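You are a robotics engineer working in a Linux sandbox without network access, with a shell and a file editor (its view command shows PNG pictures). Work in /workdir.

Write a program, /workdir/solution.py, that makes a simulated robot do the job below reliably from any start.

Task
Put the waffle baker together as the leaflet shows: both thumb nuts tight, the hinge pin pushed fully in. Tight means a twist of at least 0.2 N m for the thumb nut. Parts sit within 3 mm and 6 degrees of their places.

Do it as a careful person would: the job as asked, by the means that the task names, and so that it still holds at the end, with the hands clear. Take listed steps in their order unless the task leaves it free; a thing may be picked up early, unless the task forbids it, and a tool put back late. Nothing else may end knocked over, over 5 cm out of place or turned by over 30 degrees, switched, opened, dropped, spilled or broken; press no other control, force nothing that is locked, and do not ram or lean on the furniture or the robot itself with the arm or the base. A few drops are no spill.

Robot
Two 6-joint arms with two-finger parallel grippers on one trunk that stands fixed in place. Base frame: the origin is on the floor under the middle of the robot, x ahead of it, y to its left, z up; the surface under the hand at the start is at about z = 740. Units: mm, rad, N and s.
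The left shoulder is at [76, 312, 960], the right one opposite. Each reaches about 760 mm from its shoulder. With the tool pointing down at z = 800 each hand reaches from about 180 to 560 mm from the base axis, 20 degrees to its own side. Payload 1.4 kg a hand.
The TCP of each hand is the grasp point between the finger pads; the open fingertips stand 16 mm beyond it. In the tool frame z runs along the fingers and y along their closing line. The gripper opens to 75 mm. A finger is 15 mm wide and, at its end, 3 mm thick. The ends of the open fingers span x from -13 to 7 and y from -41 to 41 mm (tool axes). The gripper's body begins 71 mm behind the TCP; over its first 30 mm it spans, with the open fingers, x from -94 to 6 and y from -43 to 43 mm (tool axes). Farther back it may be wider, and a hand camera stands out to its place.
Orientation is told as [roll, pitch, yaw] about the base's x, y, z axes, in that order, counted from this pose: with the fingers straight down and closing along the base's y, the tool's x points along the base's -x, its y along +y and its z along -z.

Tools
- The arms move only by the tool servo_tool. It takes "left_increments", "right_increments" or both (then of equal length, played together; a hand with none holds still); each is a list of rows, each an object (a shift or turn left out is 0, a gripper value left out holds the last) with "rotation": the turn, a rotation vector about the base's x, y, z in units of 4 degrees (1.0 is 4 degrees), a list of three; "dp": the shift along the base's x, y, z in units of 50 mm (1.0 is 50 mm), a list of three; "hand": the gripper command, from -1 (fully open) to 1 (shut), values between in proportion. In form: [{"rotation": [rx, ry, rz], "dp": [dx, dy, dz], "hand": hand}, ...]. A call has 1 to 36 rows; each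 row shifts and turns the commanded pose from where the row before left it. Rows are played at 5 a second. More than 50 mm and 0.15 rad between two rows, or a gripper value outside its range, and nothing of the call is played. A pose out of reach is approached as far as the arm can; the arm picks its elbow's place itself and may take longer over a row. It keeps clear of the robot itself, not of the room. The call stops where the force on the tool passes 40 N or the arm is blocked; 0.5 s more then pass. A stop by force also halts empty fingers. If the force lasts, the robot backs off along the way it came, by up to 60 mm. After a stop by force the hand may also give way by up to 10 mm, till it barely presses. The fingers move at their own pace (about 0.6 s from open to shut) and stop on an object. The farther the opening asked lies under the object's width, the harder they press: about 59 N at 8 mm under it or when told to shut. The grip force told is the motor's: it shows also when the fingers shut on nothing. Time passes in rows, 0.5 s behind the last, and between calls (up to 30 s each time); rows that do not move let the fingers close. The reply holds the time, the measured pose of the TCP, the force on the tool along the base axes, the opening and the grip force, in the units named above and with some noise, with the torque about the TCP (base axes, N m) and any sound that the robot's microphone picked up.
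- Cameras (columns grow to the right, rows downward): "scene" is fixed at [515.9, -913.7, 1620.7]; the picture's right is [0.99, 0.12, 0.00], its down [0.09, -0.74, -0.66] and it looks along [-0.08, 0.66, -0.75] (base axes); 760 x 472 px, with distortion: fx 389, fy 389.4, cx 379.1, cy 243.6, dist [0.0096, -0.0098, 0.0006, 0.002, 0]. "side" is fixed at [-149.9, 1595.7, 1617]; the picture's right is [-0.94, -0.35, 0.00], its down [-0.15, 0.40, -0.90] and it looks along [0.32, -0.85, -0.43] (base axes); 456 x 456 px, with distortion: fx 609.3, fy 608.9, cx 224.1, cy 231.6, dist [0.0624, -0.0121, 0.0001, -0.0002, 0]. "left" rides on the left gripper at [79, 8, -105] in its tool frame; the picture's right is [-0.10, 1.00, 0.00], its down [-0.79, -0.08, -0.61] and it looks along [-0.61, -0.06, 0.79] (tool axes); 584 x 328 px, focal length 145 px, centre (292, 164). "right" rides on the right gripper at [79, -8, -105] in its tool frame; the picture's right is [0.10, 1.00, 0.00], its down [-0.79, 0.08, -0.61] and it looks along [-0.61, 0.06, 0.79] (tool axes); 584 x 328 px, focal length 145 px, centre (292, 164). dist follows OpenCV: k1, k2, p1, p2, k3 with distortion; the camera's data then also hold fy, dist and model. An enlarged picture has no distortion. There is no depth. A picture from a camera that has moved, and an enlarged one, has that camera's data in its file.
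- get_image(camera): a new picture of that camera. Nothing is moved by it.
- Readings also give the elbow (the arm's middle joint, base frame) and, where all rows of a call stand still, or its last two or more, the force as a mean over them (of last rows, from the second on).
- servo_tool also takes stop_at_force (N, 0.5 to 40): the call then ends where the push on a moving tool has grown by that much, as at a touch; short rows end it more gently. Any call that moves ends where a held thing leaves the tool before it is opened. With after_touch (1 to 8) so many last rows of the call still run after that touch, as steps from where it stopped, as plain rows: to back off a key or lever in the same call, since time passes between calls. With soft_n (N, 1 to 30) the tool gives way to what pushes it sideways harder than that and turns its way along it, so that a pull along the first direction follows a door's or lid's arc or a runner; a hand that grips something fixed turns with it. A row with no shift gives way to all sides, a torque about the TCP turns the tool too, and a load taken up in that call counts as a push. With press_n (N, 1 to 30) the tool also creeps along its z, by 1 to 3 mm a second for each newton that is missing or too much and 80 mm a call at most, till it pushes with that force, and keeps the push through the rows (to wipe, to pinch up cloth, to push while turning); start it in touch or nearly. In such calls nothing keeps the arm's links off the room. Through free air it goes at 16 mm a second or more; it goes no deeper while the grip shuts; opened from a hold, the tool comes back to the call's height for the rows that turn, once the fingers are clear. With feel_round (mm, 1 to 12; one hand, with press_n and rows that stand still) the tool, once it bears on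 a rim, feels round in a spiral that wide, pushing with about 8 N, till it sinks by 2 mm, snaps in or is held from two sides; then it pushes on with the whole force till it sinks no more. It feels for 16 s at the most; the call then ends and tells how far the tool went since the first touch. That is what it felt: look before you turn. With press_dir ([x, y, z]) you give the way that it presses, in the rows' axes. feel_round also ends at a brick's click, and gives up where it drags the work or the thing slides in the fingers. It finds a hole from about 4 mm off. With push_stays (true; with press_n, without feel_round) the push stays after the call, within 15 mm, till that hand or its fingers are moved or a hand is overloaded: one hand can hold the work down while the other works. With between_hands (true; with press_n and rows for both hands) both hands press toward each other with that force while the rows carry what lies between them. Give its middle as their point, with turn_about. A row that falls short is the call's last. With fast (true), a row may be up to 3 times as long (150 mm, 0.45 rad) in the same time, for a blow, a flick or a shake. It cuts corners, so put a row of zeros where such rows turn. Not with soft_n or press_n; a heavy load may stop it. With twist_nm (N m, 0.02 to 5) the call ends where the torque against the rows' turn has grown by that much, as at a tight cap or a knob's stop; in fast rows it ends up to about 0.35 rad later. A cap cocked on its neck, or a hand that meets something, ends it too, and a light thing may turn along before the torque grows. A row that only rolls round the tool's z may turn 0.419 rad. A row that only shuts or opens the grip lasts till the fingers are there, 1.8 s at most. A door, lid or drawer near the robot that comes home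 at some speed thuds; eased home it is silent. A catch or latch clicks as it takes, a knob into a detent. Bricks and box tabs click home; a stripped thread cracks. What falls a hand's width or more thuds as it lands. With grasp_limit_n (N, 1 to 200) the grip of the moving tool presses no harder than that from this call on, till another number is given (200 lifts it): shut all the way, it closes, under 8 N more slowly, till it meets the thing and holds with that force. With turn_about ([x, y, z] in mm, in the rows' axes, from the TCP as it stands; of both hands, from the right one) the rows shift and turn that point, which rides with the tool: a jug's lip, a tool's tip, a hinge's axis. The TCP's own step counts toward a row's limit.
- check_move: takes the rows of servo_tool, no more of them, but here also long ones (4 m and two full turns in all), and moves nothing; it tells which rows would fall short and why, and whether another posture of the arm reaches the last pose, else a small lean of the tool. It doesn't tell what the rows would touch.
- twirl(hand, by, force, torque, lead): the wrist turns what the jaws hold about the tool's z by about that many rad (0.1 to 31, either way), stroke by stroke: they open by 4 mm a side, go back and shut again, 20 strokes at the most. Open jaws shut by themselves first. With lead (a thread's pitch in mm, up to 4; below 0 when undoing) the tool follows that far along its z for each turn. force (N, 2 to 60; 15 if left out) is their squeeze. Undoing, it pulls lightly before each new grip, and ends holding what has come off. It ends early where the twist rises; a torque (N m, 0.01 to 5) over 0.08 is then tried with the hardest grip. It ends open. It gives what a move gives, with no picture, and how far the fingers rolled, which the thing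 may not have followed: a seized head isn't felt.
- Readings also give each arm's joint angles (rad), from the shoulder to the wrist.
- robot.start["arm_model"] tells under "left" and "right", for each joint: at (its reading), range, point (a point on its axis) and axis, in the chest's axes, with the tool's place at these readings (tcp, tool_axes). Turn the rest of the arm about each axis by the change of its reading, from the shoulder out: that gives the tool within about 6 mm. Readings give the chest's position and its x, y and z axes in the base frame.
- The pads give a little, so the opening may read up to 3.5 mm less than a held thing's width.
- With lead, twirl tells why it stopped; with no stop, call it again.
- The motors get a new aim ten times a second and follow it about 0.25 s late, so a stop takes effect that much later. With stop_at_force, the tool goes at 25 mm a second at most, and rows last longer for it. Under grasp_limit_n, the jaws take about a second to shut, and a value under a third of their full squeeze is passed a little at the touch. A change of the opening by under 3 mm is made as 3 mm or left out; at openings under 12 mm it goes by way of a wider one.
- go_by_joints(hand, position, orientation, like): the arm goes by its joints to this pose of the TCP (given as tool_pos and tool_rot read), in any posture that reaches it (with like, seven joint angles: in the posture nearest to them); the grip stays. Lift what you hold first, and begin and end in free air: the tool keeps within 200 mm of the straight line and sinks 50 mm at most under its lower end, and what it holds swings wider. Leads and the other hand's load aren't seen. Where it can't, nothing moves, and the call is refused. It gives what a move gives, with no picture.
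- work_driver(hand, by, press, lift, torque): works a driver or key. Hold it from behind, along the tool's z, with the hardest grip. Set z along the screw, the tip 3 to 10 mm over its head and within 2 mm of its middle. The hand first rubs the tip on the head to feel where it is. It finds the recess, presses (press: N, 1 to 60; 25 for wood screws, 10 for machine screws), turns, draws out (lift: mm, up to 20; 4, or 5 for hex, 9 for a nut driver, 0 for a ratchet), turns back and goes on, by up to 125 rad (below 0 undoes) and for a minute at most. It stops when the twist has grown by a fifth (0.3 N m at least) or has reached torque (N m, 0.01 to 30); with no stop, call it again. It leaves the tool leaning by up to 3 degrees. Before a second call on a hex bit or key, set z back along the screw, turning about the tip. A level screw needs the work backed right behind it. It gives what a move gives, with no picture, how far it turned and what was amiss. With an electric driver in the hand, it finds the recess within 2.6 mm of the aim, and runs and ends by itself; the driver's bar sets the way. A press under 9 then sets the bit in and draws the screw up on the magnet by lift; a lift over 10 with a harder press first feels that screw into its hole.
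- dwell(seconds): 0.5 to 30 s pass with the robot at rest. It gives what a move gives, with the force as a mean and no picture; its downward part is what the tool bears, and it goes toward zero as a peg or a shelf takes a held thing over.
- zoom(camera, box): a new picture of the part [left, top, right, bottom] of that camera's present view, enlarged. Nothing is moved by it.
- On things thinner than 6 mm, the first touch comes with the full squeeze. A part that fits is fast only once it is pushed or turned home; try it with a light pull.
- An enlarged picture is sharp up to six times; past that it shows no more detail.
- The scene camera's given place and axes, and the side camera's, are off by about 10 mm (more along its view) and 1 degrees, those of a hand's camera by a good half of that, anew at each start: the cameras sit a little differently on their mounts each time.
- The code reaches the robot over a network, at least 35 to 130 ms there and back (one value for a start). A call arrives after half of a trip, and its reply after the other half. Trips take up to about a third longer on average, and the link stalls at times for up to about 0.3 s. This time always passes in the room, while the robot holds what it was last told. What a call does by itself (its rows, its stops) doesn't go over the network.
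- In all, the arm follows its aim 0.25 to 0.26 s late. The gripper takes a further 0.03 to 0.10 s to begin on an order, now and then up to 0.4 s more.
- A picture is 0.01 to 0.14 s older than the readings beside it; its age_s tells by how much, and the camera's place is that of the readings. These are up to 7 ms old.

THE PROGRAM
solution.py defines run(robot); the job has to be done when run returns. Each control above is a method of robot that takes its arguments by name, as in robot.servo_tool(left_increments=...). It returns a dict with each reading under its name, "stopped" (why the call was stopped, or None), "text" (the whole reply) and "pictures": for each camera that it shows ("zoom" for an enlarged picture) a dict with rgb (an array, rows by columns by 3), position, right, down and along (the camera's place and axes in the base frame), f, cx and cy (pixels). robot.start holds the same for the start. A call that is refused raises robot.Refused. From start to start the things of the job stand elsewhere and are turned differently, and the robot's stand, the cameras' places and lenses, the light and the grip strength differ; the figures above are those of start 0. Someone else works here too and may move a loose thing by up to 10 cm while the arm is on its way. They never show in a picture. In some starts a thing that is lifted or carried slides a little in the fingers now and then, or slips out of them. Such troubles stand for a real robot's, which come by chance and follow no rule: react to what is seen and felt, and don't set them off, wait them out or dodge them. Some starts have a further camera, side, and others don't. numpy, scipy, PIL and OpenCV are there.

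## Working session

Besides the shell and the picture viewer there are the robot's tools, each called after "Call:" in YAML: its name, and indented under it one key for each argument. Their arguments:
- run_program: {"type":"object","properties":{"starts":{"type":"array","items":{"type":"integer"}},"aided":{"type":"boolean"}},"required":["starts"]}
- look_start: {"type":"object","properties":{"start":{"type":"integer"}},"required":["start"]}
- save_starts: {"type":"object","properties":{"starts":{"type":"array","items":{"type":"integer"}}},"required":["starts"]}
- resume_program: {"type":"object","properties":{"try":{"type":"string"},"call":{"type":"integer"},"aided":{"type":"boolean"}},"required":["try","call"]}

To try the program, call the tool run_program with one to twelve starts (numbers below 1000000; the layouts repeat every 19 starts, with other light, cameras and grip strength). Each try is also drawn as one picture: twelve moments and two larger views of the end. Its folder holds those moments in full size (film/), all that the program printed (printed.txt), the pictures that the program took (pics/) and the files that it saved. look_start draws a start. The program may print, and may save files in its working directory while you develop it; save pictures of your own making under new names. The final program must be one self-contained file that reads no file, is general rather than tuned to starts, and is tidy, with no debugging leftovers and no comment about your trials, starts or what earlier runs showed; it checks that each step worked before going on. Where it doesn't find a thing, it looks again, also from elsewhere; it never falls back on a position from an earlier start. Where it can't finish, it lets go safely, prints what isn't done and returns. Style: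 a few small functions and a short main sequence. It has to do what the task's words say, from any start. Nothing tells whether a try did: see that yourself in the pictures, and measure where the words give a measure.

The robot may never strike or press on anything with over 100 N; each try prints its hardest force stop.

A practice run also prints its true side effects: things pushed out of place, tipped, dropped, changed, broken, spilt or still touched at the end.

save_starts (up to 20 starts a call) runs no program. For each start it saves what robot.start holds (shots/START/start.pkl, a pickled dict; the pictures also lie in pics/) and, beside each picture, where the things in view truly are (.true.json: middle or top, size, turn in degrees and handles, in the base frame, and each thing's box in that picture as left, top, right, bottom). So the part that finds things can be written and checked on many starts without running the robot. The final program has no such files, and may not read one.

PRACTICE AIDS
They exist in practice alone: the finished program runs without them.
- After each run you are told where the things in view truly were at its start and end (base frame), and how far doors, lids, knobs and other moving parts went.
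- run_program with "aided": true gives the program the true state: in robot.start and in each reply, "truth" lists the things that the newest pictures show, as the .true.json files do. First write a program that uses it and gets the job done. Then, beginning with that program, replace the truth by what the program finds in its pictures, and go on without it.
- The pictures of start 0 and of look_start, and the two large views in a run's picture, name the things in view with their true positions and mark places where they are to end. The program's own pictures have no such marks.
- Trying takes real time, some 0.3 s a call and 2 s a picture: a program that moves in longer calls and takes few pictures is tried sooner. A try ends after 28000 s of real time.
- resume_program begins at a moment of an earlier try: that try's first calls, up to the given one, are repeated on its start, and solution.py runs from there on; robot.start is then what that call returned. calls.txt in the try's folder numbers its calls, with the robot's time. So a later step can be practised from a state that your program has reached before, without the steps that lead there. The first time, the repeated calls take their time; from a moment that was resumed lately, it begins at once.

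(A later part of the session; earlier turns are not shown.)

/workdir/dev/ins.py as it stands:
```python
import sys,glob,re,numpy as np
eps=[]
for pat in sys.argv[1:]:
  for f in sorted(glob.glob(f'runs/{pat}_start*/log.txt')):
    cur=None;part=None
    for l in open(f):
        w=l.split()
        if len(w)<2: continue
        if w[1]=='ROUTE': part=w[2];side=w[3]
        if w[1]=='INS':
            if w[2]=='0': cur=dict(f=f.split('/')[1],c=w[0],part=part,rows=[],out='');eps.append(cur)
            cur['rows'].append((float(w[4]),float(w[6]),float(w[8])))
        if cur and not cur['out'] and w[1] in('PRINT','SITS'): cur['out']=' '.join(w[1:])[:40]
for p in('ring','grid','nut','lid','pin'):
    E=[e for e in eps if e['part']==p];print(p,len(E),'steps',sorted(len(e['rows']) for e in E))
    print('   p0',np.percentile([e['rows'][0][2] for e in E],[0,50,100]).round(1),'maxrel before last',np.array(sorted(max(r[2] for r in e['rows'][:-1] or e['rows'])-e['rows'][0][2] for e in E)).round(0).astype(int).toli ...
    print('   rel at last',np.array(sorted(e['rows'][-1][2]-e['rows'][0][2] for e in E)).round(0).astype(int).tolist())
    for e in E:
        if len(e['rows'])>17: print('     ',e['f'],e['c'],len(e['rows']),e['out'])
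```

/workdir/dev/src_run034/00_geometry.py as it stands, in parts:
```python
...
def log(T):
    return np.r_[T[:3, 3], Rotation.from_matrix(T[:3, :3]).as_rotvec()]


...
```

Call:
run_program:
  starts: [57,58,60,61,62,64,65,70,71,73,74,75]

```text
start 57: the program ran to its end; ended at 893 s after 527 calls; force stops 0; side effects: none; picture: runs/034_start57/film.png
truly, at the start (base frame, mm): waffle baker base middle [512.0, -29.0, 784.0], turned -96.0 degrees; drip ring middle [553.0, 239.0, 750.0], turned 163.0 degrees; waffle grid middle [515.0, -516.0, 749.0], turned 127.0 degrees; waffle baker lid middle [503.0, -263.0, 770.0], turned -5.0 degrees; hinge pin middle [375.0, 512.0, 747.0], turned -6.0 degrees; thumb nut middle [311.0, 72.0, 749.0], turned 34.0 degrees; thumb nut middle [339.0, 303.0, 757.0], turned 85.0 degrees; small parts board middle [364.0, 351.0, 748.0], turned -88.0 degrees; letter l tile middle [341.0, -742.0, 775.0], turned -96.0 degrees; letter f tile middle [410.0, -750.0, 775.0], turned -96.0 degrees; letter l tile middle [335.0, -798.0, 775.0], turned -96.0 degrees; letter a tile middle [480.0, -757.0, 775.0], turned -96.0 degrees; letter h tile middle [405.0, -805.0, 775.0], turned -96.0 degrees; tile holder middle [405.0, -805.0, 749.0], turned -96.0 degrees
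truly, at the end (base frame, mm): waffle baker base middle [511.0, -29.0, 784.0], turned -96.0 degrees; drip ring middle [528.0, -31.0, 772.0], turned 173.0 degrees; waffle grid middle [526.0, -30.0, 799.0], turned -96.0 degrees; waffle baker lid middle [543.0, -32.0, 833.0], turned -96.0 degrees; hinge pin middle [623.0, -50.0, 817.0], turned -97.0 degrees; thumb nut middle [518.0, -130.0, 809.0], turned 10.0 degrees; thumb nut middle [537.0, 69.0, 809.0], turned 10.0 degrees; small parts board middle [364.0, 351.0, 748.0], turned -88.0 degrees; letter l tile middle [341.0, -742.0, 775.0], turned -96.0 degrees; letter f tile middle [410.0, -750.0, 775.0], turned -96.0 degrees; letter l tile middle [335.0, -798.0, 775.0], turned -96.0 degrees; letter a tile middle [480.0, -757.0, 775.0], turned -96.0 degrees; letter h tile middle [405.0, -805.0, 775.0], turned -96.0 degrees
Mishap: the grid is not where it was.
The waffle baker is together.

start 58: the program ran to its end; ended at 985 s after 597 calls; force stops 0; side effects: none; picture: runs/034_start58/film.png
truly, at the start (base frame, mm): waffle baker base middle [562.0, 92.0, 784.0], turned -84.0 degrees; drip ring middle [468.0, 320.0, 750.0], turned -81.0 degrees; waffle grid middle [576.0, -355.0, 749.0], turned 23.0 degrees; waffle baker lid middle [521.0, -133.0, 770.0], turned 91.0 degrees; hinge pin middle [534.0, 486.0, 747.0], turned 115.0 degrees; thumb nut middle [451.0, 492.0, 757.0], turned -172.0 degrees; thumb nut middle [299.0, 570.0, 749.0], turned 100.0 degrees; small parts board middle [401.0, 502.0, 748.0], turned -86.0 degrees; letter l tile middle [493.0, -645.0, 775.0], turned -86.0 degrees; letter f tile middle [563.0, -639.0, 775.0], turned -86.0 degrees; letter l tile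 middle [498.0, -701.0, 775.0], turned -86.0 degrees; letter h tile middle [567.0, -695.0, 775.0], turned -86.0 degrees
truly, at the end (base frame, mm): waffle baker base middle [562.0, 92.0, 784.0], turned -84.0 degrees; drip ring middle [578.0, 94.0, 772.0], turned -28.0 degrees; waffle grid middle [577.0, 93.0, 799.0], turned -84.0 degrees; waffle baker lid middle [593.0, 96.0, 833.0], turned -83.0 degrees; hinge pin middle [676.0, 95.0, 817.0], turned -84.0 degrees; thumb nut middle [589.0, -5.0, 809.0], turned 141.0 degrees; thumb nut middle [567.0, 194.0, 809.0], turned 64.0 degrees; small parts board middle [400.0, 502.0, 748.0], turned -86.0 degrees; letter l tile middle [493.0, -645.0, 775.0], turned -86.0 degrees; letter f tile middle [563.0, -639.0, 775.0], turned -86.0 degrees; letter l tile middle [498.0, -701.0, 775.0], turned -86.0 degrees; letter h tile middle [567.0, -695.0, 775.0], turned -86.0 degrees; letter a tile middle [633.0, -634.0, 775.0], turned -86.0 degrees; letter m tile middle [502.0, -756.0, 775.0], turned -86.0 degrees; tile holder middle [567.0, -695.0, 749.0], turned -86.0 degrees
Mishap: the fingers have missed the grid.
The waffle baker is together.

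start 60: the program ran to its end; ended at 948 s after 542 calls; force stops 0; side effects: none; picture: runs/034_start60/film.png
truly, at the start (base frame, mm): waffle baker base middle [536.0, 68.0, 784.0], turned -80.0 degrees; drip ring middle [385.0, 305.0, 750.0], turned -84.0 degrees; waffle grid middle [495.0, -383.0, 749.0], turned -177.0 degrees; waffle baker lid middle [453.0, -169.0, 770.0], turned -88.0 degrees; hinge pin middle [502.0, 498.0, 747.0], turned 22.0 degrees; thumb nut middle [527.0, 240.0, 749.0], turned 180.0 degrees; thumb nut middle [654.0, 265.0, 749.0], turned 78.0 degrees; letter l tile middle [455.0, -672.0, 775.0], turned -87.0 degrees; letter f tile middle [525.0, -668.0, 775.0], turned -87.0 degrees; letter l tile middle [458.0, -728.0, 775.0], turned -87.0 degrees; letter h tile middle [528.0, -724.0, 775.0], turned -87.0 degrees
truly, at the end (base frame, mm): waffle baker base middle [536.0, 68.0, 784.0], turned -80.0 degrees; drip ring middle [552.0, 71.0, 772.0], turned 153.0 degrees; waffle grid middle [553.0, 71.0, 799.0], turned -80.0 degrees; waffle baker lid middle [568.0, 74.0, 833.0], turned -80.0 degrees; hinge pin middle [650.0, 78.0, 817.0], turned -80.0 degrees; thumb nut middle [569.0, -28.0, 809.0], turned 165.0 degrees; thumb nut middle [535.0, 169.0, 809.0], turned -4.0 degrees; small parts board middle [422.0, 516.0, 748.0], turned -107.0 degrees; letter l tile middle [455.0, -672.0, 775.0], turned -87.0 degrees; letter f tile middle [525.0, -668.0, 775.0], turned -87.0 degrees; letter l tile middle [458.0, -728.0, 775.0], turned -87.0 degrees; letter h tile middle [528.0, -724.0, 775.0], turned -87.0 degrees; letter a tile middle [595.0, -664.0, 775.0], turned -87.0 degrees; letter m tile middle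 [462.0, -784.0, 775.0], turned -87.0 degrees; tile holder middle [528.0, -724.0, 749.0], turned -87.0 degrees
Mishap: the lid is not where it was.
The waffle baker is together.

start 61: the program ran to its end; ended at 829 s after 477 calls; force stops 0; side effects: none; picture: runs/034_start61/film.png
truly, at the start (base frame, mm): waffle baker base middle [534.0, 9.0, 784.0], turned -91.0 degrees; drip ring middle [386.0, 254.0, 750.0], turned -8.0 degrees; waffle grid middle [451.0, -433.0, 749.0], turned -110.0 degrees; waffle baker lid middle [415.0, -207.0, 770.0], turned -91.0 degrees; hinge pin middle [430.0, 487.0, 747.0], turned 96.0 degrees; thumb nut middle [341.0, 506.0, 749.0], turned 21.0 degrees; thumb nut middle [351.0, 383.0, 749.0], turned -165.0 degrees; letter l tile middle [397.0, -704.0, 775.0], turned -92.0 degrees; small parts board middle [496.0, 492.0, 748.0], turned -95.0 degrees; letter f tile middle [467.0, -706.0, 775.0], turned -92.0 degrees; letter l tile middle [396.0, -760.0, 775.0], turned -92.0 degrees; letter a tile middle [537.0, -709.0, 775.0], turned -92.0 degrees; letter h tile middle [466.0, -762.0, 775.0], turned -92.0 degrees; tile holder middle [466.0, -762.0, 749.0], turned -92.0 degrees
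truly, at the end (base frame, mm): waffle baker base middle [534.0, 9.0, 784.0], turned -91.0 degrees; drip ring middle [550.0, 9.0, 772.0], turned -129.0 degrees; waffle grid middle [551.0, 9.0, 799.0], turned -91.0 degrees; waffle baker lid middle [566.0, 8.0, 833.0], turned -91.0 degrees; hinge pin middle [647.0, -3.0, 817.0], turned -91.0 degrees; thumb nut middle [552.0, 109.0, 809.0], turned 21.0 degrees; thumb nut middle [548.0, -91.0, 809.0], turned 79.0 degrees; small parts board middle [496.0, 492.0, 748.0], turned -95.0 degrees; letter l tile middle [397.0, -704.0, 775.0], turned -92.0 degrees; letter f tile middle [467.0, -706.0, 775.0], turned -92.0 degrees; letter l tile middle [396.0, -760.0, 775.0], turned -92.0 degrees; letter a tile middle [537.0, -709.0, 775.0], turned -92.0 degrees; letter h tile middle [466.0, -762.0, 775.0], turned -92.0 degrees
The waffle baker is together.

start 62: the program ran to its end; ended at 1145 s after 782 calls; force stops 0; side effects: none; picture: runs/034_start62/film.png
truly, at the start (base frame, mm): waffle baker base middle [507.0, -148.0, 784.0], turned -97.0 degrees; drip ring middle [532.0, 79.0, 750.0], turned -99.0 degrees; waffle grid middle [363.0, -572.0, 749.0], turned -169.0 degrees; waffle baker lid middle [478.0, -359.0, 770.0], turned -97.0 degrees; hinge pin middle [601.0, 252.0, 747.0], turned -92.0 degrees; thumb nut middle [320.0, 114.0, 749.0], turned 23.0 degrees; thumb nut middle [347.0, 181.0, 749.0], turned 8.0 degrees; small parts board middle [504.0, 291.0, 748.0], turned -96.0 degrees
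truly, at the end (base frame, mm): waffle baker base middle [507.0, -148.0, 784.0], turned -97.0 degrees; drip ring middle [523.0, -150.0, 772.0], turned -105.0 degrees; waffle grid middle [524.0, -150.0, 799.0], turned -97.0 degrees; waffle baker lid middle [539.0, -151.0, 833.0], turned -97.0 degrees; hinge pin middle [618.0, -171.0, 817.0], turned -97.0 degrees; thumb nut middle [511.0, -249.0, 809.0], turned -66.0 degrees; thumb nut middle [535.0, -50.0, 809.0], turned -62.0 degrees; small parts board middle [504.0, 291.0, 748.0], turned -96.0 degrees
Mishap: the ring is not where it was.
Mishap: the lid has not gone in.
The waffle baker is together.

start 64: the program ran to its end; ended at 958 s after 595 calls; force stops 0; side effects: none; picture: runs/034_start64/film.png
truly, at the start (base frame, mm): waffle baker base middle [528.0, 38.0, 784.0], turned -99.0 degrees; drip ring middle [499.0, 276.0, 750.0], turned -96.0 degrees; waffle grid middle [420.0, -373.0, 749.0], turned 177.0 degrees; waffle baker lid middle [474.0, -189.0, 770.0], turned -95.0 degrees; hinge pin middle [397.0, 416.0, 747.0], turned -176.0 degrees; thumb nut middle [285.0, 314.0, 749.0], turned -68.0 degrees; thumb nut middle [637.0, 445.0, 749.0], turned 152.0 degrees; small parts board middle [500.0, 467.0, 748.0], turned -95.0 degrees
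truly, at the end (base frame, mm): waffle baker base middle [528.0, 38.0, 784.0], turned -99.0 degrees; drip ring middle [544.0, 36.0, 772.0], turned -91.0 degrees; waffle grid middle [544.0, 35.0, 799.0], turned -99.0 degrees; waffle baker lid middle [560.0, 34.0, 833.0], turned -98.0 degrees; hinge pin middle [638.0, 11.0, 817.0], turned -100.0 degrees; thumb nut middle [529.0, -64.0, 809.0], turned -125.0 degrees; thumb nut middle [559.0, 134.0, 809.0], turned 83.0 degrees; small parts board middle [500.0, 467.0, 748.0], turned -95.0 degrees; letter l tile middle [376.0, -681.0, 775.0], turned -95.0 degrees; letter f tile middle [445.0, -687.0, 775.0], turned -95.0 degrees; letter l tile middle [371.0, -737.0, 775.0], turned -95.0 degrees; letter h tile middle [441.0, -743.0, 775.0], turned -95.0 degrees; letter a tile middle [515.0, -693.0, 775.0], turned -95.0 degrees; letter m tile middle [366.0, -793.0, 775.0], turned -95.0 degrees; tile holder middle [441.0, -743.0, 749.0], turned -95.0 degrees
Mishap: the nut is not where it was.
The waffle baker is together.

start 65: the program ran to its end; ended at 898 s after 572 calls; force stops 0; side effects: none; picture: runs/034_start65/film.png
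truly, at the start (base frame, mm): waffle baker base middle [527.0, 68.0, 784.0], turned -95.0 degrees; drip ring middle [520.0, 316.0, 750.0], turned -96.0 degrees; waffle grid middle [577.0, -454.0, 749.0], turned -166.0 degrees; waffle baker lid middle [434.0, -173.0, 770.0], turned -76.0 degrees; hinge pin middle [436.0, 527.0, 747.0], turned -111.0 degrees; thumb nut middle [675.0, 468.0, 749.0], turned 106.0 degrees; thumb nut middle [301.0, 439.0, 749.0], turned 167.0 degrees; letter l tile middle [375.0, -639.0, 775.0], turned -97.0 degrees; letter f tile middle [444.0, -647.0, 775.0], turned -97.0 degrees; letter l tile middle [368.0, -695.0, 775.0], turned -97.0 degrees; small parts board middle [531.0, 506.0, 748.0], turned -97.0 degrees; letter h tile middle [438.0, -703.0, 775.0], turned -97.0 degrees; letter a tile middle [514.0, -655.0, 775.0], turned -97.0 degrees; tile holder middle [438.0, -703.0, 749.0], turned -97.0 degrees; letter m tile middle [362.0, -750.0, 775.0], turned -97.0 degrees; letter e tile middle [507.0, -711.0, 775.0], turned -97.0 degrees
truly, at the end (base frame, mm): waffle baker base middle [527.0, 68.0, 784.0], turned -95.0 degrees; drip ring middle [543.0, 67.0, 772.0], turned -87.0 degrees; waffle grid middle [544.0, 68.0, 799.0], turned -95.0 degrees; waffle baker lid middle [559.0, 65.0, 833.0], turned -95.0 degrees; hinge pin middle [638.0, 48.0, 817.0], turned -96.0 degrees; thumb nut middle [552.0, 167.0, 809.0], turned 60.0 degrees; thumb nut middle [534.0, -33.0, 809.0], turned 154.0 degrees; letter l tile middle [375.0, -639.0, 775.0], turned -97.0 degrees; letter f tile middle [444.0, -647.0, 775.0], turned -97.0 degrees; letter l tile middle [368.0, -695.0, 775.0], turned -97.0 degrees; small parts board middle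 [531.0, 506.0, 748.0], turned -97.0 degrees; letter h tile middle [438.0, -703.0, 775.0], turned -97.0 degrees; letter a tile middle [514.0, -655.0, 775.0], turned -97.0 degrees; tile holder middle [438.0, -703.0, 749.0], turned -97.0 degrees; letter m tile middle [362.0, -750.0, 775.0], turned -97.0 degrees; letter e tile middle [507.0, -711.0, 775.0], turned -97.0 degrees
The waffle baker is together.

start 70: the program ran to its end; ended at 1015 s after 587 calls; force stops 0; side effects: none; picture: runs/034_start70/film.png
truly, at the start (base frame, mm): waffle baker base middle [540.0, 107.0, 784.0], turned -81.0 degrees; drip ring middle [370.0, 328.0, 750.0], turned -170.0 degrees; waffle grid middle [559.0, -398.0, 749.0], turned 131.0 degrees; waffle baker lid middle [537.0, -123.0, 770.0], turned 102.0 degrees; hinge pin middle [303.0, 590.0, 747.0], turned -28.0 degrees; thumb nut middle [288.0, 461.0, 749.0], turned 143.0 degrees; thumb nut middle [656.0, 590.0, 749.0], turned -18.0 degrees; letter l tile middle [519.0, -625.0, 775.0], turned -84.0 degrees; small parts board middle [423.0, 526.0, 748.0], turned -84.0 degrees; letter f tile middle [588.0, -618.0, 775.0], turned -84.0 degrees; letter l tile middle [525.0, -681.0, 775.0], turned -84.0 degrees
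truly, at the end (base frame, mm): waffle baker base middle [540.0, 107.0, 784.0], turned -81.0 degrees; drip ring middle [556.0, 109.0, 772.0], turned 77.0 degrees; waffle grid middle [555.0, 109.0, 799.0], turned -82.0 degrees; waffle baker lid middle [571.0, 112.0, 833.0], turned -81.0 degrees; hinge pin middle [653.0, 114.0, 817.0], turned -81.0 degrees; thumb nut middle [570.0, 11.0, 809.0], turned 13.0 degrees; thumb nut middle [541.0, 209.0, 809.0], turned -85.0 degrees; small parts board middle [423.0, 526.0, 748.0], turned -84.0 degrees; letter l tile middle [519.0, -625.0, 775.0], turned -84.0 degrees; letter l tile middle [525.0, -681.0, 775.0], turned -84.0 degrees; letter f tile middle [588.0, -618.0, 775.0], turned -84.0 degrees
Mishap: the grid has slipped.
Mishap: the left hand was stopped on its way.
Mishap: the pin has slipped.
The waffle baker is together.

start 71: the program ran to its end; ended at 1037 s after 589 calls; force stops 0; side effects: none; picture: runs/034_start71/film.png
truly, at the start (base frame, mm): waffle baker base middle [578.0, 28.0, 784.0], turned -84.0 degrees; drip ring middle [589.0, 276.0, 750.0], turned -179.0 degrees; waffle grid middle [527.0, -441.0, 749.0], turned -13.0 degrees; waffle baker lid middle [511.0, -210.0, 770.0], turned -95.0 degrees; hinge pin middle [369.0, 399.0, 747.0], turned 165.0 degrees; thumb nut middle [367.0, 321.0, 749.0], turned 180.0 degrees; thumb nut middle [240.0, 462.0, 749.0], turned 169.0 degrees; small parts board middle [464.0, 459.0, 748.0], turned -86.0 degrees; letter l tile middle [511.0, -695.0, 775.0], turned -86.0 degrees; letter f tile middle [581.0, -691.0, 775.0], turned -86.0 degrees; letter l tile middle [515.0, -751.0, 775.0], turned -86.0 degrees
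truly, at the end (base frame, mm): waffle baker base middle [578.0, 28.0, 784.0], turned -84.0 degrees; drip ring middle [594.0, 31.0, 772.0], turned 159.0 degrees; waffle grid middle [594.0, 31.0, 799.0], turned 96.0 degrees; waffle baker lid middle [611.0, 33.0, 833.0], turned -84.0 degrees; hinge pin middle [692.0, 31.0, 817.0], turned -84.0 degrees; thumb nut middle [605.0, -69.0, 809.0], turned 139.0 degrees; thumb nut middle [583.0, 130.0, 809.0], turned 14.0 degrees; small parts board middle [464.0, 459.0, 748.0], turned -86.0 degrees; letter l tile middle [511.0, -695.0, 775.0], turned -86.0 degrees; letter f tile middle [581.0, -691.0, 775.0], turned -86.0 degrees; letter l tile middle [515.0, -751.0, 775.0], turned -86.0 degrees
Mishap: the ring has slipped.
Mishap: the ring has slipped.
Mishap: the right hand was stopped on its way.
Mishap: the right hand was stopped on its way.
The waffle baker is together.

start 73: the program ran to its end; ended at 1389 s after 759 calls; force stops 0; side effects: none; picture: runs/034_start73/film.png
truly, at the start (base frame, mm): waffle baker base middle [567.0, 96.0, 784.0], turned -90.0 degrees; drip ring middle [504.0, 326.0, 750.0], turned -88.0 degrees; waffle grid middle [575.0, -422.0, 749.0], turned -63.0 degrees; waffle baker lid middle [525.0, -146.0, 770.0], turned -83.0 degrees; hinge pin middle [331.0, 579.0, 747.0], turned 70.0 degrees; thumb nut middle [664.0, 328.0, 749.0], turned 88.0 degrees; thumb nut middle [389.0, 464.0, 757.0], turned -94.0 degrees; small parts board middle [383.0, 523.0, 748.0], turned -114.0 degrees; letter l tile middle [512.0, -638.0, 775.0], turned -88.0 degrees; letter l tile middle [514.0, -694.0, 775.0], turned -88.0 degrees; letter f tile middle [582.0, -636.0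, 775.0], turned -88.0 degrees
truly, at the end (base frame, mm): waffle baker base middle [567.0, 96.0, 784.0], turned -90.0 degrees; drip ring middle [584.0, 96.0, 772.0], turned -116.0 degrees; waffle grid middle [585.0, 96.0, 799.0], turned 90.0 degrees; waffle baker lid middle [600.0, 95.0, 833.0], turned -90.0 degrees; hinge pin middle [681.0, 86.0, 817.0], turned -90.0 degrees; thumb nut middle [583.0, -4.0, 809.0], turned 26.0 degrees; thumb nut middle [583.0, 196.0, 809.0], turned 168.0 degrees; small parts board middle [383.0, 523.0, 748.0], turned -114.0 degrees; letter l tile middle [512.0, -638.0, 775.0], turned -88.0 degrees; letter l tile middle [514.0, -694.0, 775.0], turned -88.0 degrees; letter f tile middle [582.0, -636.0, 775.0], turned -88.0 degrees; letter h tile middle [584.0, -692.0, 775.0], turned -88.0 degrees; letter m tile middle [516.0, -750.0, 775.0], turned -88.0 degrees
Mishap: the grid is not where it was.
Mishap: the grid has slipped.
The waffle baker is together.

start 74: the program ran to its end; ended at 867 s after 520 calls; force stops 0; side effects: none; picture: runs/034_start74/film.png
truly, at the start (base frame, mm): waffle baker base middle [546.0, 23.0, 784.0], turned -100.0 degrees; drip ring middle [595.0, 259.0, 750.0], turned -97.0 degrees; waffle grid middle [480.0, -447.0, 749.0], turned -25.0 degrees; waffle baker lid middle [520.0, -200.0, 770.0], turned -97.0 degrees; hinge pin middle [479.0, 532.0, 747.0], turned 123.0 degrees; thumb nut middle [443.0, 442.0, 749.0], turned -99.0 degrees; thumb nut middle [417.0, 339.0, 749.0], turned 139.0 degrees; letter l tile middle [406.0, -689.0, 775.0], turned -97.0 degrees; letter f tile middle [476.0, -697.0, 775.0], turned -97.0 degrees; small parts board middle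 [565.0, 455.0, 748.0], turned -97.0 degrees; letter l tile middle [400.0, -745.0, 775.0], turned -97.0 degrees; letter h tile middle [469.0, -753.0, 775.0], turned -97.0 degrees; letter a tile middle [545.0, -705.0, 775.0], turned -97.0 degrees
truly, at the end (base frame, mm): waffle baker base middle [546.0, 23.0, 784.0], turned -100.0 degrees; drip ring middle [561.0, 20.0, 772.0], turned -122.0 degrees; waffle grid middle [562.0, 21.0, 799.0], turned -100.0 degrees; waffle baker lid middle [578.0, 18.0, 833.0], turned -100.0 degrees; hinge pin middle [655.0, -7.0, 817.0], turned -101.0 degrees; thumb nut middle [579.0, 119.0, 809.0], turned 158.0 degrees; thumb nut middle [544.0, -78.0, 809.0], turned 128.0 degrees; letter l tile middle [406.0, -689.0, 775.0], turned -97.0 degrees; small parts board middle [565.0, 455.0, 748.0], turned -97.0 degrees; letter f tile middle [476.0, -697.0, 775.0], turned -97.0 degrees; letter l tile middle [400.0, -745.0, 775.0], turned -97.0 degrees; letter h tile middle [469.0, -753.0, 775.0], turned -97.0 degrees; letter a tile middle [545.0, -705.0, 775.0], turned -97.0 degrees; tile holder middle [469.0, -753.0, 749.0], turned -97.0 degrees; letter m tile middle [393.0, -800.0, 775.0], turned -97.0 degrees
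The waffle baker is together.

start 75: the program ran to its end; ended at 1067 s after 676 calls; force stops 0; side effects: none; picture: runs/034_start75/film.png
truly, at the start (base frame, mm): waffle baker base middle [508.0, -19.0, 784.0], turned -86.0 degrees; drip ring middle [434.0, 203.0, 750.0], turned -85.0 degrees; waffle grid middle [532.0, -507.0, 749.0], turned -56.0 degrees; waffle baker lid middle [442.0, -260.0, 770.0], turned -79.0 degrees; hinge pin middle [290.0, 219.0, 747.0], turned 70.0 degrees; thumb nut middle [286.0, 121.0, 749.0], turned 35.0 degrees; thumb nut middle [560.0, 363.0, 749.0], turned -104.0 degrees; small parts board middle [393.0, 394.0, 748.0], turned -85.0 degrees; letter l tile middle [462.0, -759.0, 775.0], turned -85.0 degrees; letter f tile middle [532.0, -754.0, 775.0], turned -85.0 degrees
truly, at the end (base frame, mm): waffle baker base middle [508.0, -19.0, 784.0], turned -86.0 degrees; drip ring middle [524.0, -19.0, 772.0], turned -49.0 degrees; waffle grid middle [524.0, -19.0, 799.0], turned -86.0 degrees; waffle baker lid middle [540.0, -16.0, 833.0], turned -85.0 degrees; hinge pin middle [621.0, -21.0, 817.0], turned -86.0 degrees; thumb nut middle [531.0, -118.0, 809.0], turned -7.0 degrees; thumb nut middle [516.0, 81.0, 809.0], turned -160.0 degrees; small parts board middle [393.0, 394.0, 748.0], turned -85.0 degrees; letter l tile middle [462.0, -759.0, 775.0], turned -85.0 degrees
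Mishap: the lid is not where it was.
Mishap: the pin has not gone in.
The waffle baker is together.
```

```bash
cd /workdir; ls runs/034_start62 | grep -v '^o[0-9]'; ls runs/034_start62/film; python3 dev/ins.py 034 | grep -v 'rel at last\|maxrel'; f(){ echo "== $1"; grep -E ' (INS|SHORT|STOP|PRINT|HELD|ROUTE)' runs/$1/log.txt | awk -v a=$2 -v b=$3 '{n=substr($1,2)+0} n>=a&&n<=b' | awk '$2=="INS"{printf "%.0f/%.1f/%.0f ", $5,$7,$9; next}{print substr($0,1,90)}'; echo; }; grep -n 'ROUTE lid\|ROUTE pin' runs/034_start{62,75,73}/log.txt | cut -c1-100
```

```text
calls.txt
film
film.png
log.txt
obs.pkl
pics
printed.txt
solution.py
states.pkl
00_0s.png
01_43s.png
02_84s.png
03_142s.png
04_198s.png
05_273s.png
06_386s.png
07_541s.png
08_712s.png
09_878s.png
10_1031s.png
11_1145s.png
ring 12 steps [8, 9, 9, 10, 10, 10, 10, 11, 11, 11, 12, 13]
grid 12 steps [9, 9, 10, 10, 10, 12, 12, 13, 14, 15, 17, 18]
      034_start65 c113 18 SITS grid -0.01 1.27
nut 24 steps [7, 7, 8, 9, 9, 10, 10, 11, 11, 11, 12, 13, 13, 13, 13, 13, 14, 15, 15, 17, 19, 20, 24, 26]
      034_start62 c190 26 SITS nut 0.46 0.41
      034_start64 c310 19 SITS nut 0.12 0.24
      034_start65 c299 20 SITS nut 0.11 0.18
      034_start74 c271 24 SITS nut 0.02 0.13
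lid 13 steps [6, 8, 8, 9, 10, 10, 11, 11, 11, 12, 12, 13, 60]
      034_start62 c452 60 PRINT Mishap: the lid has not gone in.
pin 13 steps [9, 10, 10, 10, 10, 11, 11, 12, 12, 16, 16, 18, 41]
      034_start58 c530 18 SITS pin 0.65 1.09
      034_start75 c455 41 PRINT Mishap: the pin has not gone in.
runs/034_start62/log.txt:797:c435 ROUTE lid right [1.6 0 61.4 0 -20 0]
runs/034_start62/log.txt:1601:c646 ROUTE lid right [1.3 0 61.5 0 -25 0]
runs/034_start62/log.txt:1776:c699 ROUTE pin left [1.7 2.1 11.8 10.2 -9.8 178.2]
runs/034_start62/log.txt:1786:c719 ROUTE pin right [-6.8 0 10.8 0 -15 0]
runs/034_start75/log.txt:579:c351 ROUTE lid right [0.7 0 61.4 0 -30 0]
runs/034_start75/log.txt:585:c362 ROUTE lid right [0.7 0 61.1 0 -35 0]
runs/034_start75/log.txt:747:c413 ROUTE pin left [23.4 0 12.5 0 -10 0]
runs/034_start75/log.txt:757:c434 ROUTE pin right [-0.1 0 10 0 -5 180]
runs/034_start75/log.txt:1412:c596 ROUTE pin right [-1 0 10.6 0 5 180]
runs/034_start73/log.txt:660:c606 ROUTE lid right [1.6 0 61.4 0 -20 0]
runs/034_start73/log.txt:670:c625 ROUTE lid left [0.7 0 61.4 0 -30 0]
runs/034_start73/log.txt:819:c672 ROUTE pin left [28.6 0 12.5 0 -10 180]
runs/034_start73/log.txt:829:c691 ROUTE pin right [-8.5 0 9.8 0 -45 0]
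```

```bash
cd /workdir && cat > ins.sh <<'E'
#!/bin/sh
echo "== $1"; grep -E ' (INS|SHORT|STOP|PRINT|HELD|ROUTE)' runs/$1/log.txt | awk -v a=$2 -v b=$3 '{n=substr($1,2)+0} n>=a&&n<=b' | awk '$2=="INS"{printf "%.1f/%.1f/%.0f ", $5,$7,$9; next}{print substr($0,1,90)}'; echo
E
chmod +x ins.sh; ./ins.sh 034_start62 435 690; ./ins.sh 034_start75 434 660; ./ins.sh 034_start62 190 268; ./ins.sh 034_start74 271 342; grep -E 'ROUTE|DONE|PRINT|STROKE' runs/034_start73/log.txt | cut -c1-50 | tr '\n' '|'
```

```text
== 034_start62
c435 ROUTE lid right [1.6 0 61.4 0 -20 0]
c445 HELD 19.90 [0.6 0.1 0.2 -0.8 -0.9 1.2]
33.8/4.0/0 29.0/0.4/1 24.5/0.8/1 23.0/1.3/2 22.6/0.8/2 21.3/0.8/3 19.8/1.9/3 16.5/6.7/5 26.2/2.2/3 25.0/1.8/2 25.1/1.1/3 20.8/1.4/1 20.2/0.8/3 19.6/2.5/4 17.6/4.6/7 14.6/6.0/9 25.1/1.1/3 22.2/1.4/3 19.8/0.8/3 18.1/1.6/7 16.4/5.5/9 23.1/2.0/1 24.4/0.9/3 20.7/2.9/3 22.7/1.8/4 21.2/2.0/5 21.3/1.6/5 21.1/1.7/7 18.3/2.6/6 13.5/2.7/7 13.2/3.6/15 12.9/26.2/0 12.9/27.1/2 12.5/25.7/3 12.6/25.5/3 11.2/25.9/2 10.1/26.8/0 11.1/26.4/1 10.8/26.9/1 12.9/25.4/2 13.6/24.8/3 12.1/25.3/2 13.7/24.4/3 12.0/25.7/2 13.3/24.8/3 13.3/24.9/3 13.2/25.1/3 10.9/25.9/1 13.5/24.8/3 10.5/26.2/1 14.3/24.1/3 12.6/25.5/3 12.4/25.1/2 11.1/27.2/1 14.9/24.9/4 12.5/25.5/2 9.4/26.6/0 13.5/24.2/3 10.9/25.8/1 11.2/27.8/1 c631 PRINT Mishap: the lid has not gone in.
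c646 ROUTE lid right [1.3 0 61.5 0 -25 0]
c658 HELD 19.90 [0.4 0.4 0 0.4 -0.3 -0.4]
35.6/4.6/0 28.1/3.0/0 29.6/0.6/2 23.8/0.3/1 21.9/0.9/2 20.6/2.1/3 20.7/1.0/1 17.9/0.9/1 11.1/1.3/2 
== 034_start75
c434 ROUTE pin right [-0.1 0 10 0 -5 180]
c448 HELD 15.60 [-0.8 0.2 -0.5 0.1 2.3 -0.1]
71.7/5.6/0 66.3/2.5/1 61.9/1.8/1 61.4/1.8/2 60.8/2.6/2 59.7/0.3/2 57.2/3.2/1 57.8/1.9/2 57.6/0.7/2 54.7/1.0/2 42.2/1.0/3 28.1/1.0/3 14.2/1.1/3 2.6/6.8/5 59.4/7.2/3 59.0/4.0/3 58.4/1.2/2 58.1/0.9/3 57.8/1.3/4 57.9/2.4/6 57.9/1.8/6 58.1/0.7/8 58.0/1.0/10 58.6/2.6/4 59.2/0.8/3 58.2/2.4/4 58.0/2.1/4 55.8/0.9/4 55.7/1.7/6 55.5/3.5/8 55.4/3.3/7 57.0/3.0/7 58.1/0.9/7 58.1/1.0/10 58.3/4.4/3 58.5/4.5/3 58.4/1.0/3 57.9/0.8/4 58.0/1.4/6 56.9/2.0/6 56.1/3.0/8 c580 PRINT Mishap: the pin has not gone in.
c596 ROUTE pin right [-1 0 10.6 0 5 180]
c609 HELD 15.60 [0.1 0.5 1 0.1 2.2 0]
75.6/6.0/0 64.5/1.0/0 59.9/1.3/0 58.1/1.5/0 57.2/1.0/0 55.5/1.8/1 54.8/2.4/1 55.2/1.5/0 55.1/1.0/1 55.0/0.9/2 53.9/0.5/3 41.8/1.4/4 29.1/0.9/5 15.6/0.9/6 2.5/0.7/6 
== 034_start62
30.7/4.3/0 15.1/0.5/0 13.2/0.8/1 9.1/1.3/0 10.7/1.9/1 8.0/1.6/0 10.4/1.0/0 10.4/1.0/0 7.7/1.5/0 9.0/0.5/0 10.7/2.0/2 9.0/1.2/1 7.3/1.1/0 9.3/1.0/0 9.8/1.4/2 8.3/1.4/0 8.6/1.1/0 10.8/1.6/1 7.6/1.5/0 11.4/1.4/0 11.4/1.5/1 10.9/0.9/1 7.5/1.0/0 5.4/1.1/0 2.0/0.3/0 0.2/0.6/1 
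== 034_start74
19.0/1.4/0 12.7/1.1/0 12.2/1.1/0 11.8/0.7/0 11.6/0.7/1 8.5/1.6/0 12.1/1.1/1 10.5/0.1/0 7.6/1.0/0 10.2/0.9/1 7.1/1.0/0 11.1/1.7/0 7.6/1.5/0 10.6/0.4/0 7.0/0.9/0 10.3/1.3/0 7.6/1.2/0 8.2/1.4/0 13.3/1.7/0 10.7/0.4/0 7.9/0.9/0 6.8/0.5/0 3.1/0.1/0 -0.1/0.7/0 
c42 ROUTE ring left [-75.8 -39.6 21.5 0 -10 -60]|c86 DONE drip ring|c86 ROUTE grid right [0 -20.5 27.4 0 -20 90]|c106 ROUTE grid left [11 0 27.4 0 -30 0]|c113 PRINT Mishap: the grid is not where it was.|c197 ROUTE grid right [0 -13 26 0 0 -90]|c217 ROUTE grid left [-11 0 27.4 0 -30 180]|c230 PRINT Mishap: the grid has slipped.|c314 ROUTE grid left [22 0 27.4 0 -30 180]|c365 DONE grid|c365 ROUTE nut left [0 -1.6 23 0 10 90]|c386 ROUTE nut left [-1.2 -4.3 22.4 0 -20 75]|c444 STROKE left 20 [579.4 193.3 822.6 0 -24.9 56]|c495 DONE left thumb nut|c495 ROUTE nut left [-4.7 0 22.1 0 -35 0]|c546 STROKE right 16 [581.2 -7.5 821.1 0.1 -49.9 8|c606 DONE right thumb nut|c606 ROUTE lid right [1.6 0 61.4 0 -20 0]|c625 ROUTE lid left [0.7 0 61.4 0 -30 0]|c672 DONE lid|c672 ROUTE pin left [28.6 0 12.5 0 -10 180]|c691 ROUTE pin right [-8.5 0 9.8 0 -45 0]|c758 DONE hinge pin|c758 PRINT The waffle baker is together.|
```

```bash
cd /workdir && wc -l src/*.py && cat build.sh
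```

```text
   79 src/00_geometry.py
   45 src/10_kinematics.py
  190 src/20_shapes.py
  155 src/30_vision.py
   87 src/40_belief.py
  131 src/50_arm.py
  146 src/60_looking.py
   95 src/70_planning.py
   82 src/75_finding.py
  141 src/80_routes.py
  148 src/85_handling.py
   88 src/88_screwing.py
   71 src/90_main.py
 1458 total
#!/bin/sh
# ./build.sh            -> final program (say lines stripped);  ./build.sh dev/tN.py -> with debug hooks and a test main
cd /workdir
if [ -z "$1" ]; then cat src/*.py | grep -v '^ *say(' > solution.py; else cat src/*.py dev/debug.py "$@" > solution.py; fi
python3 -m py_compile solution.py && wc -l solution.py
```

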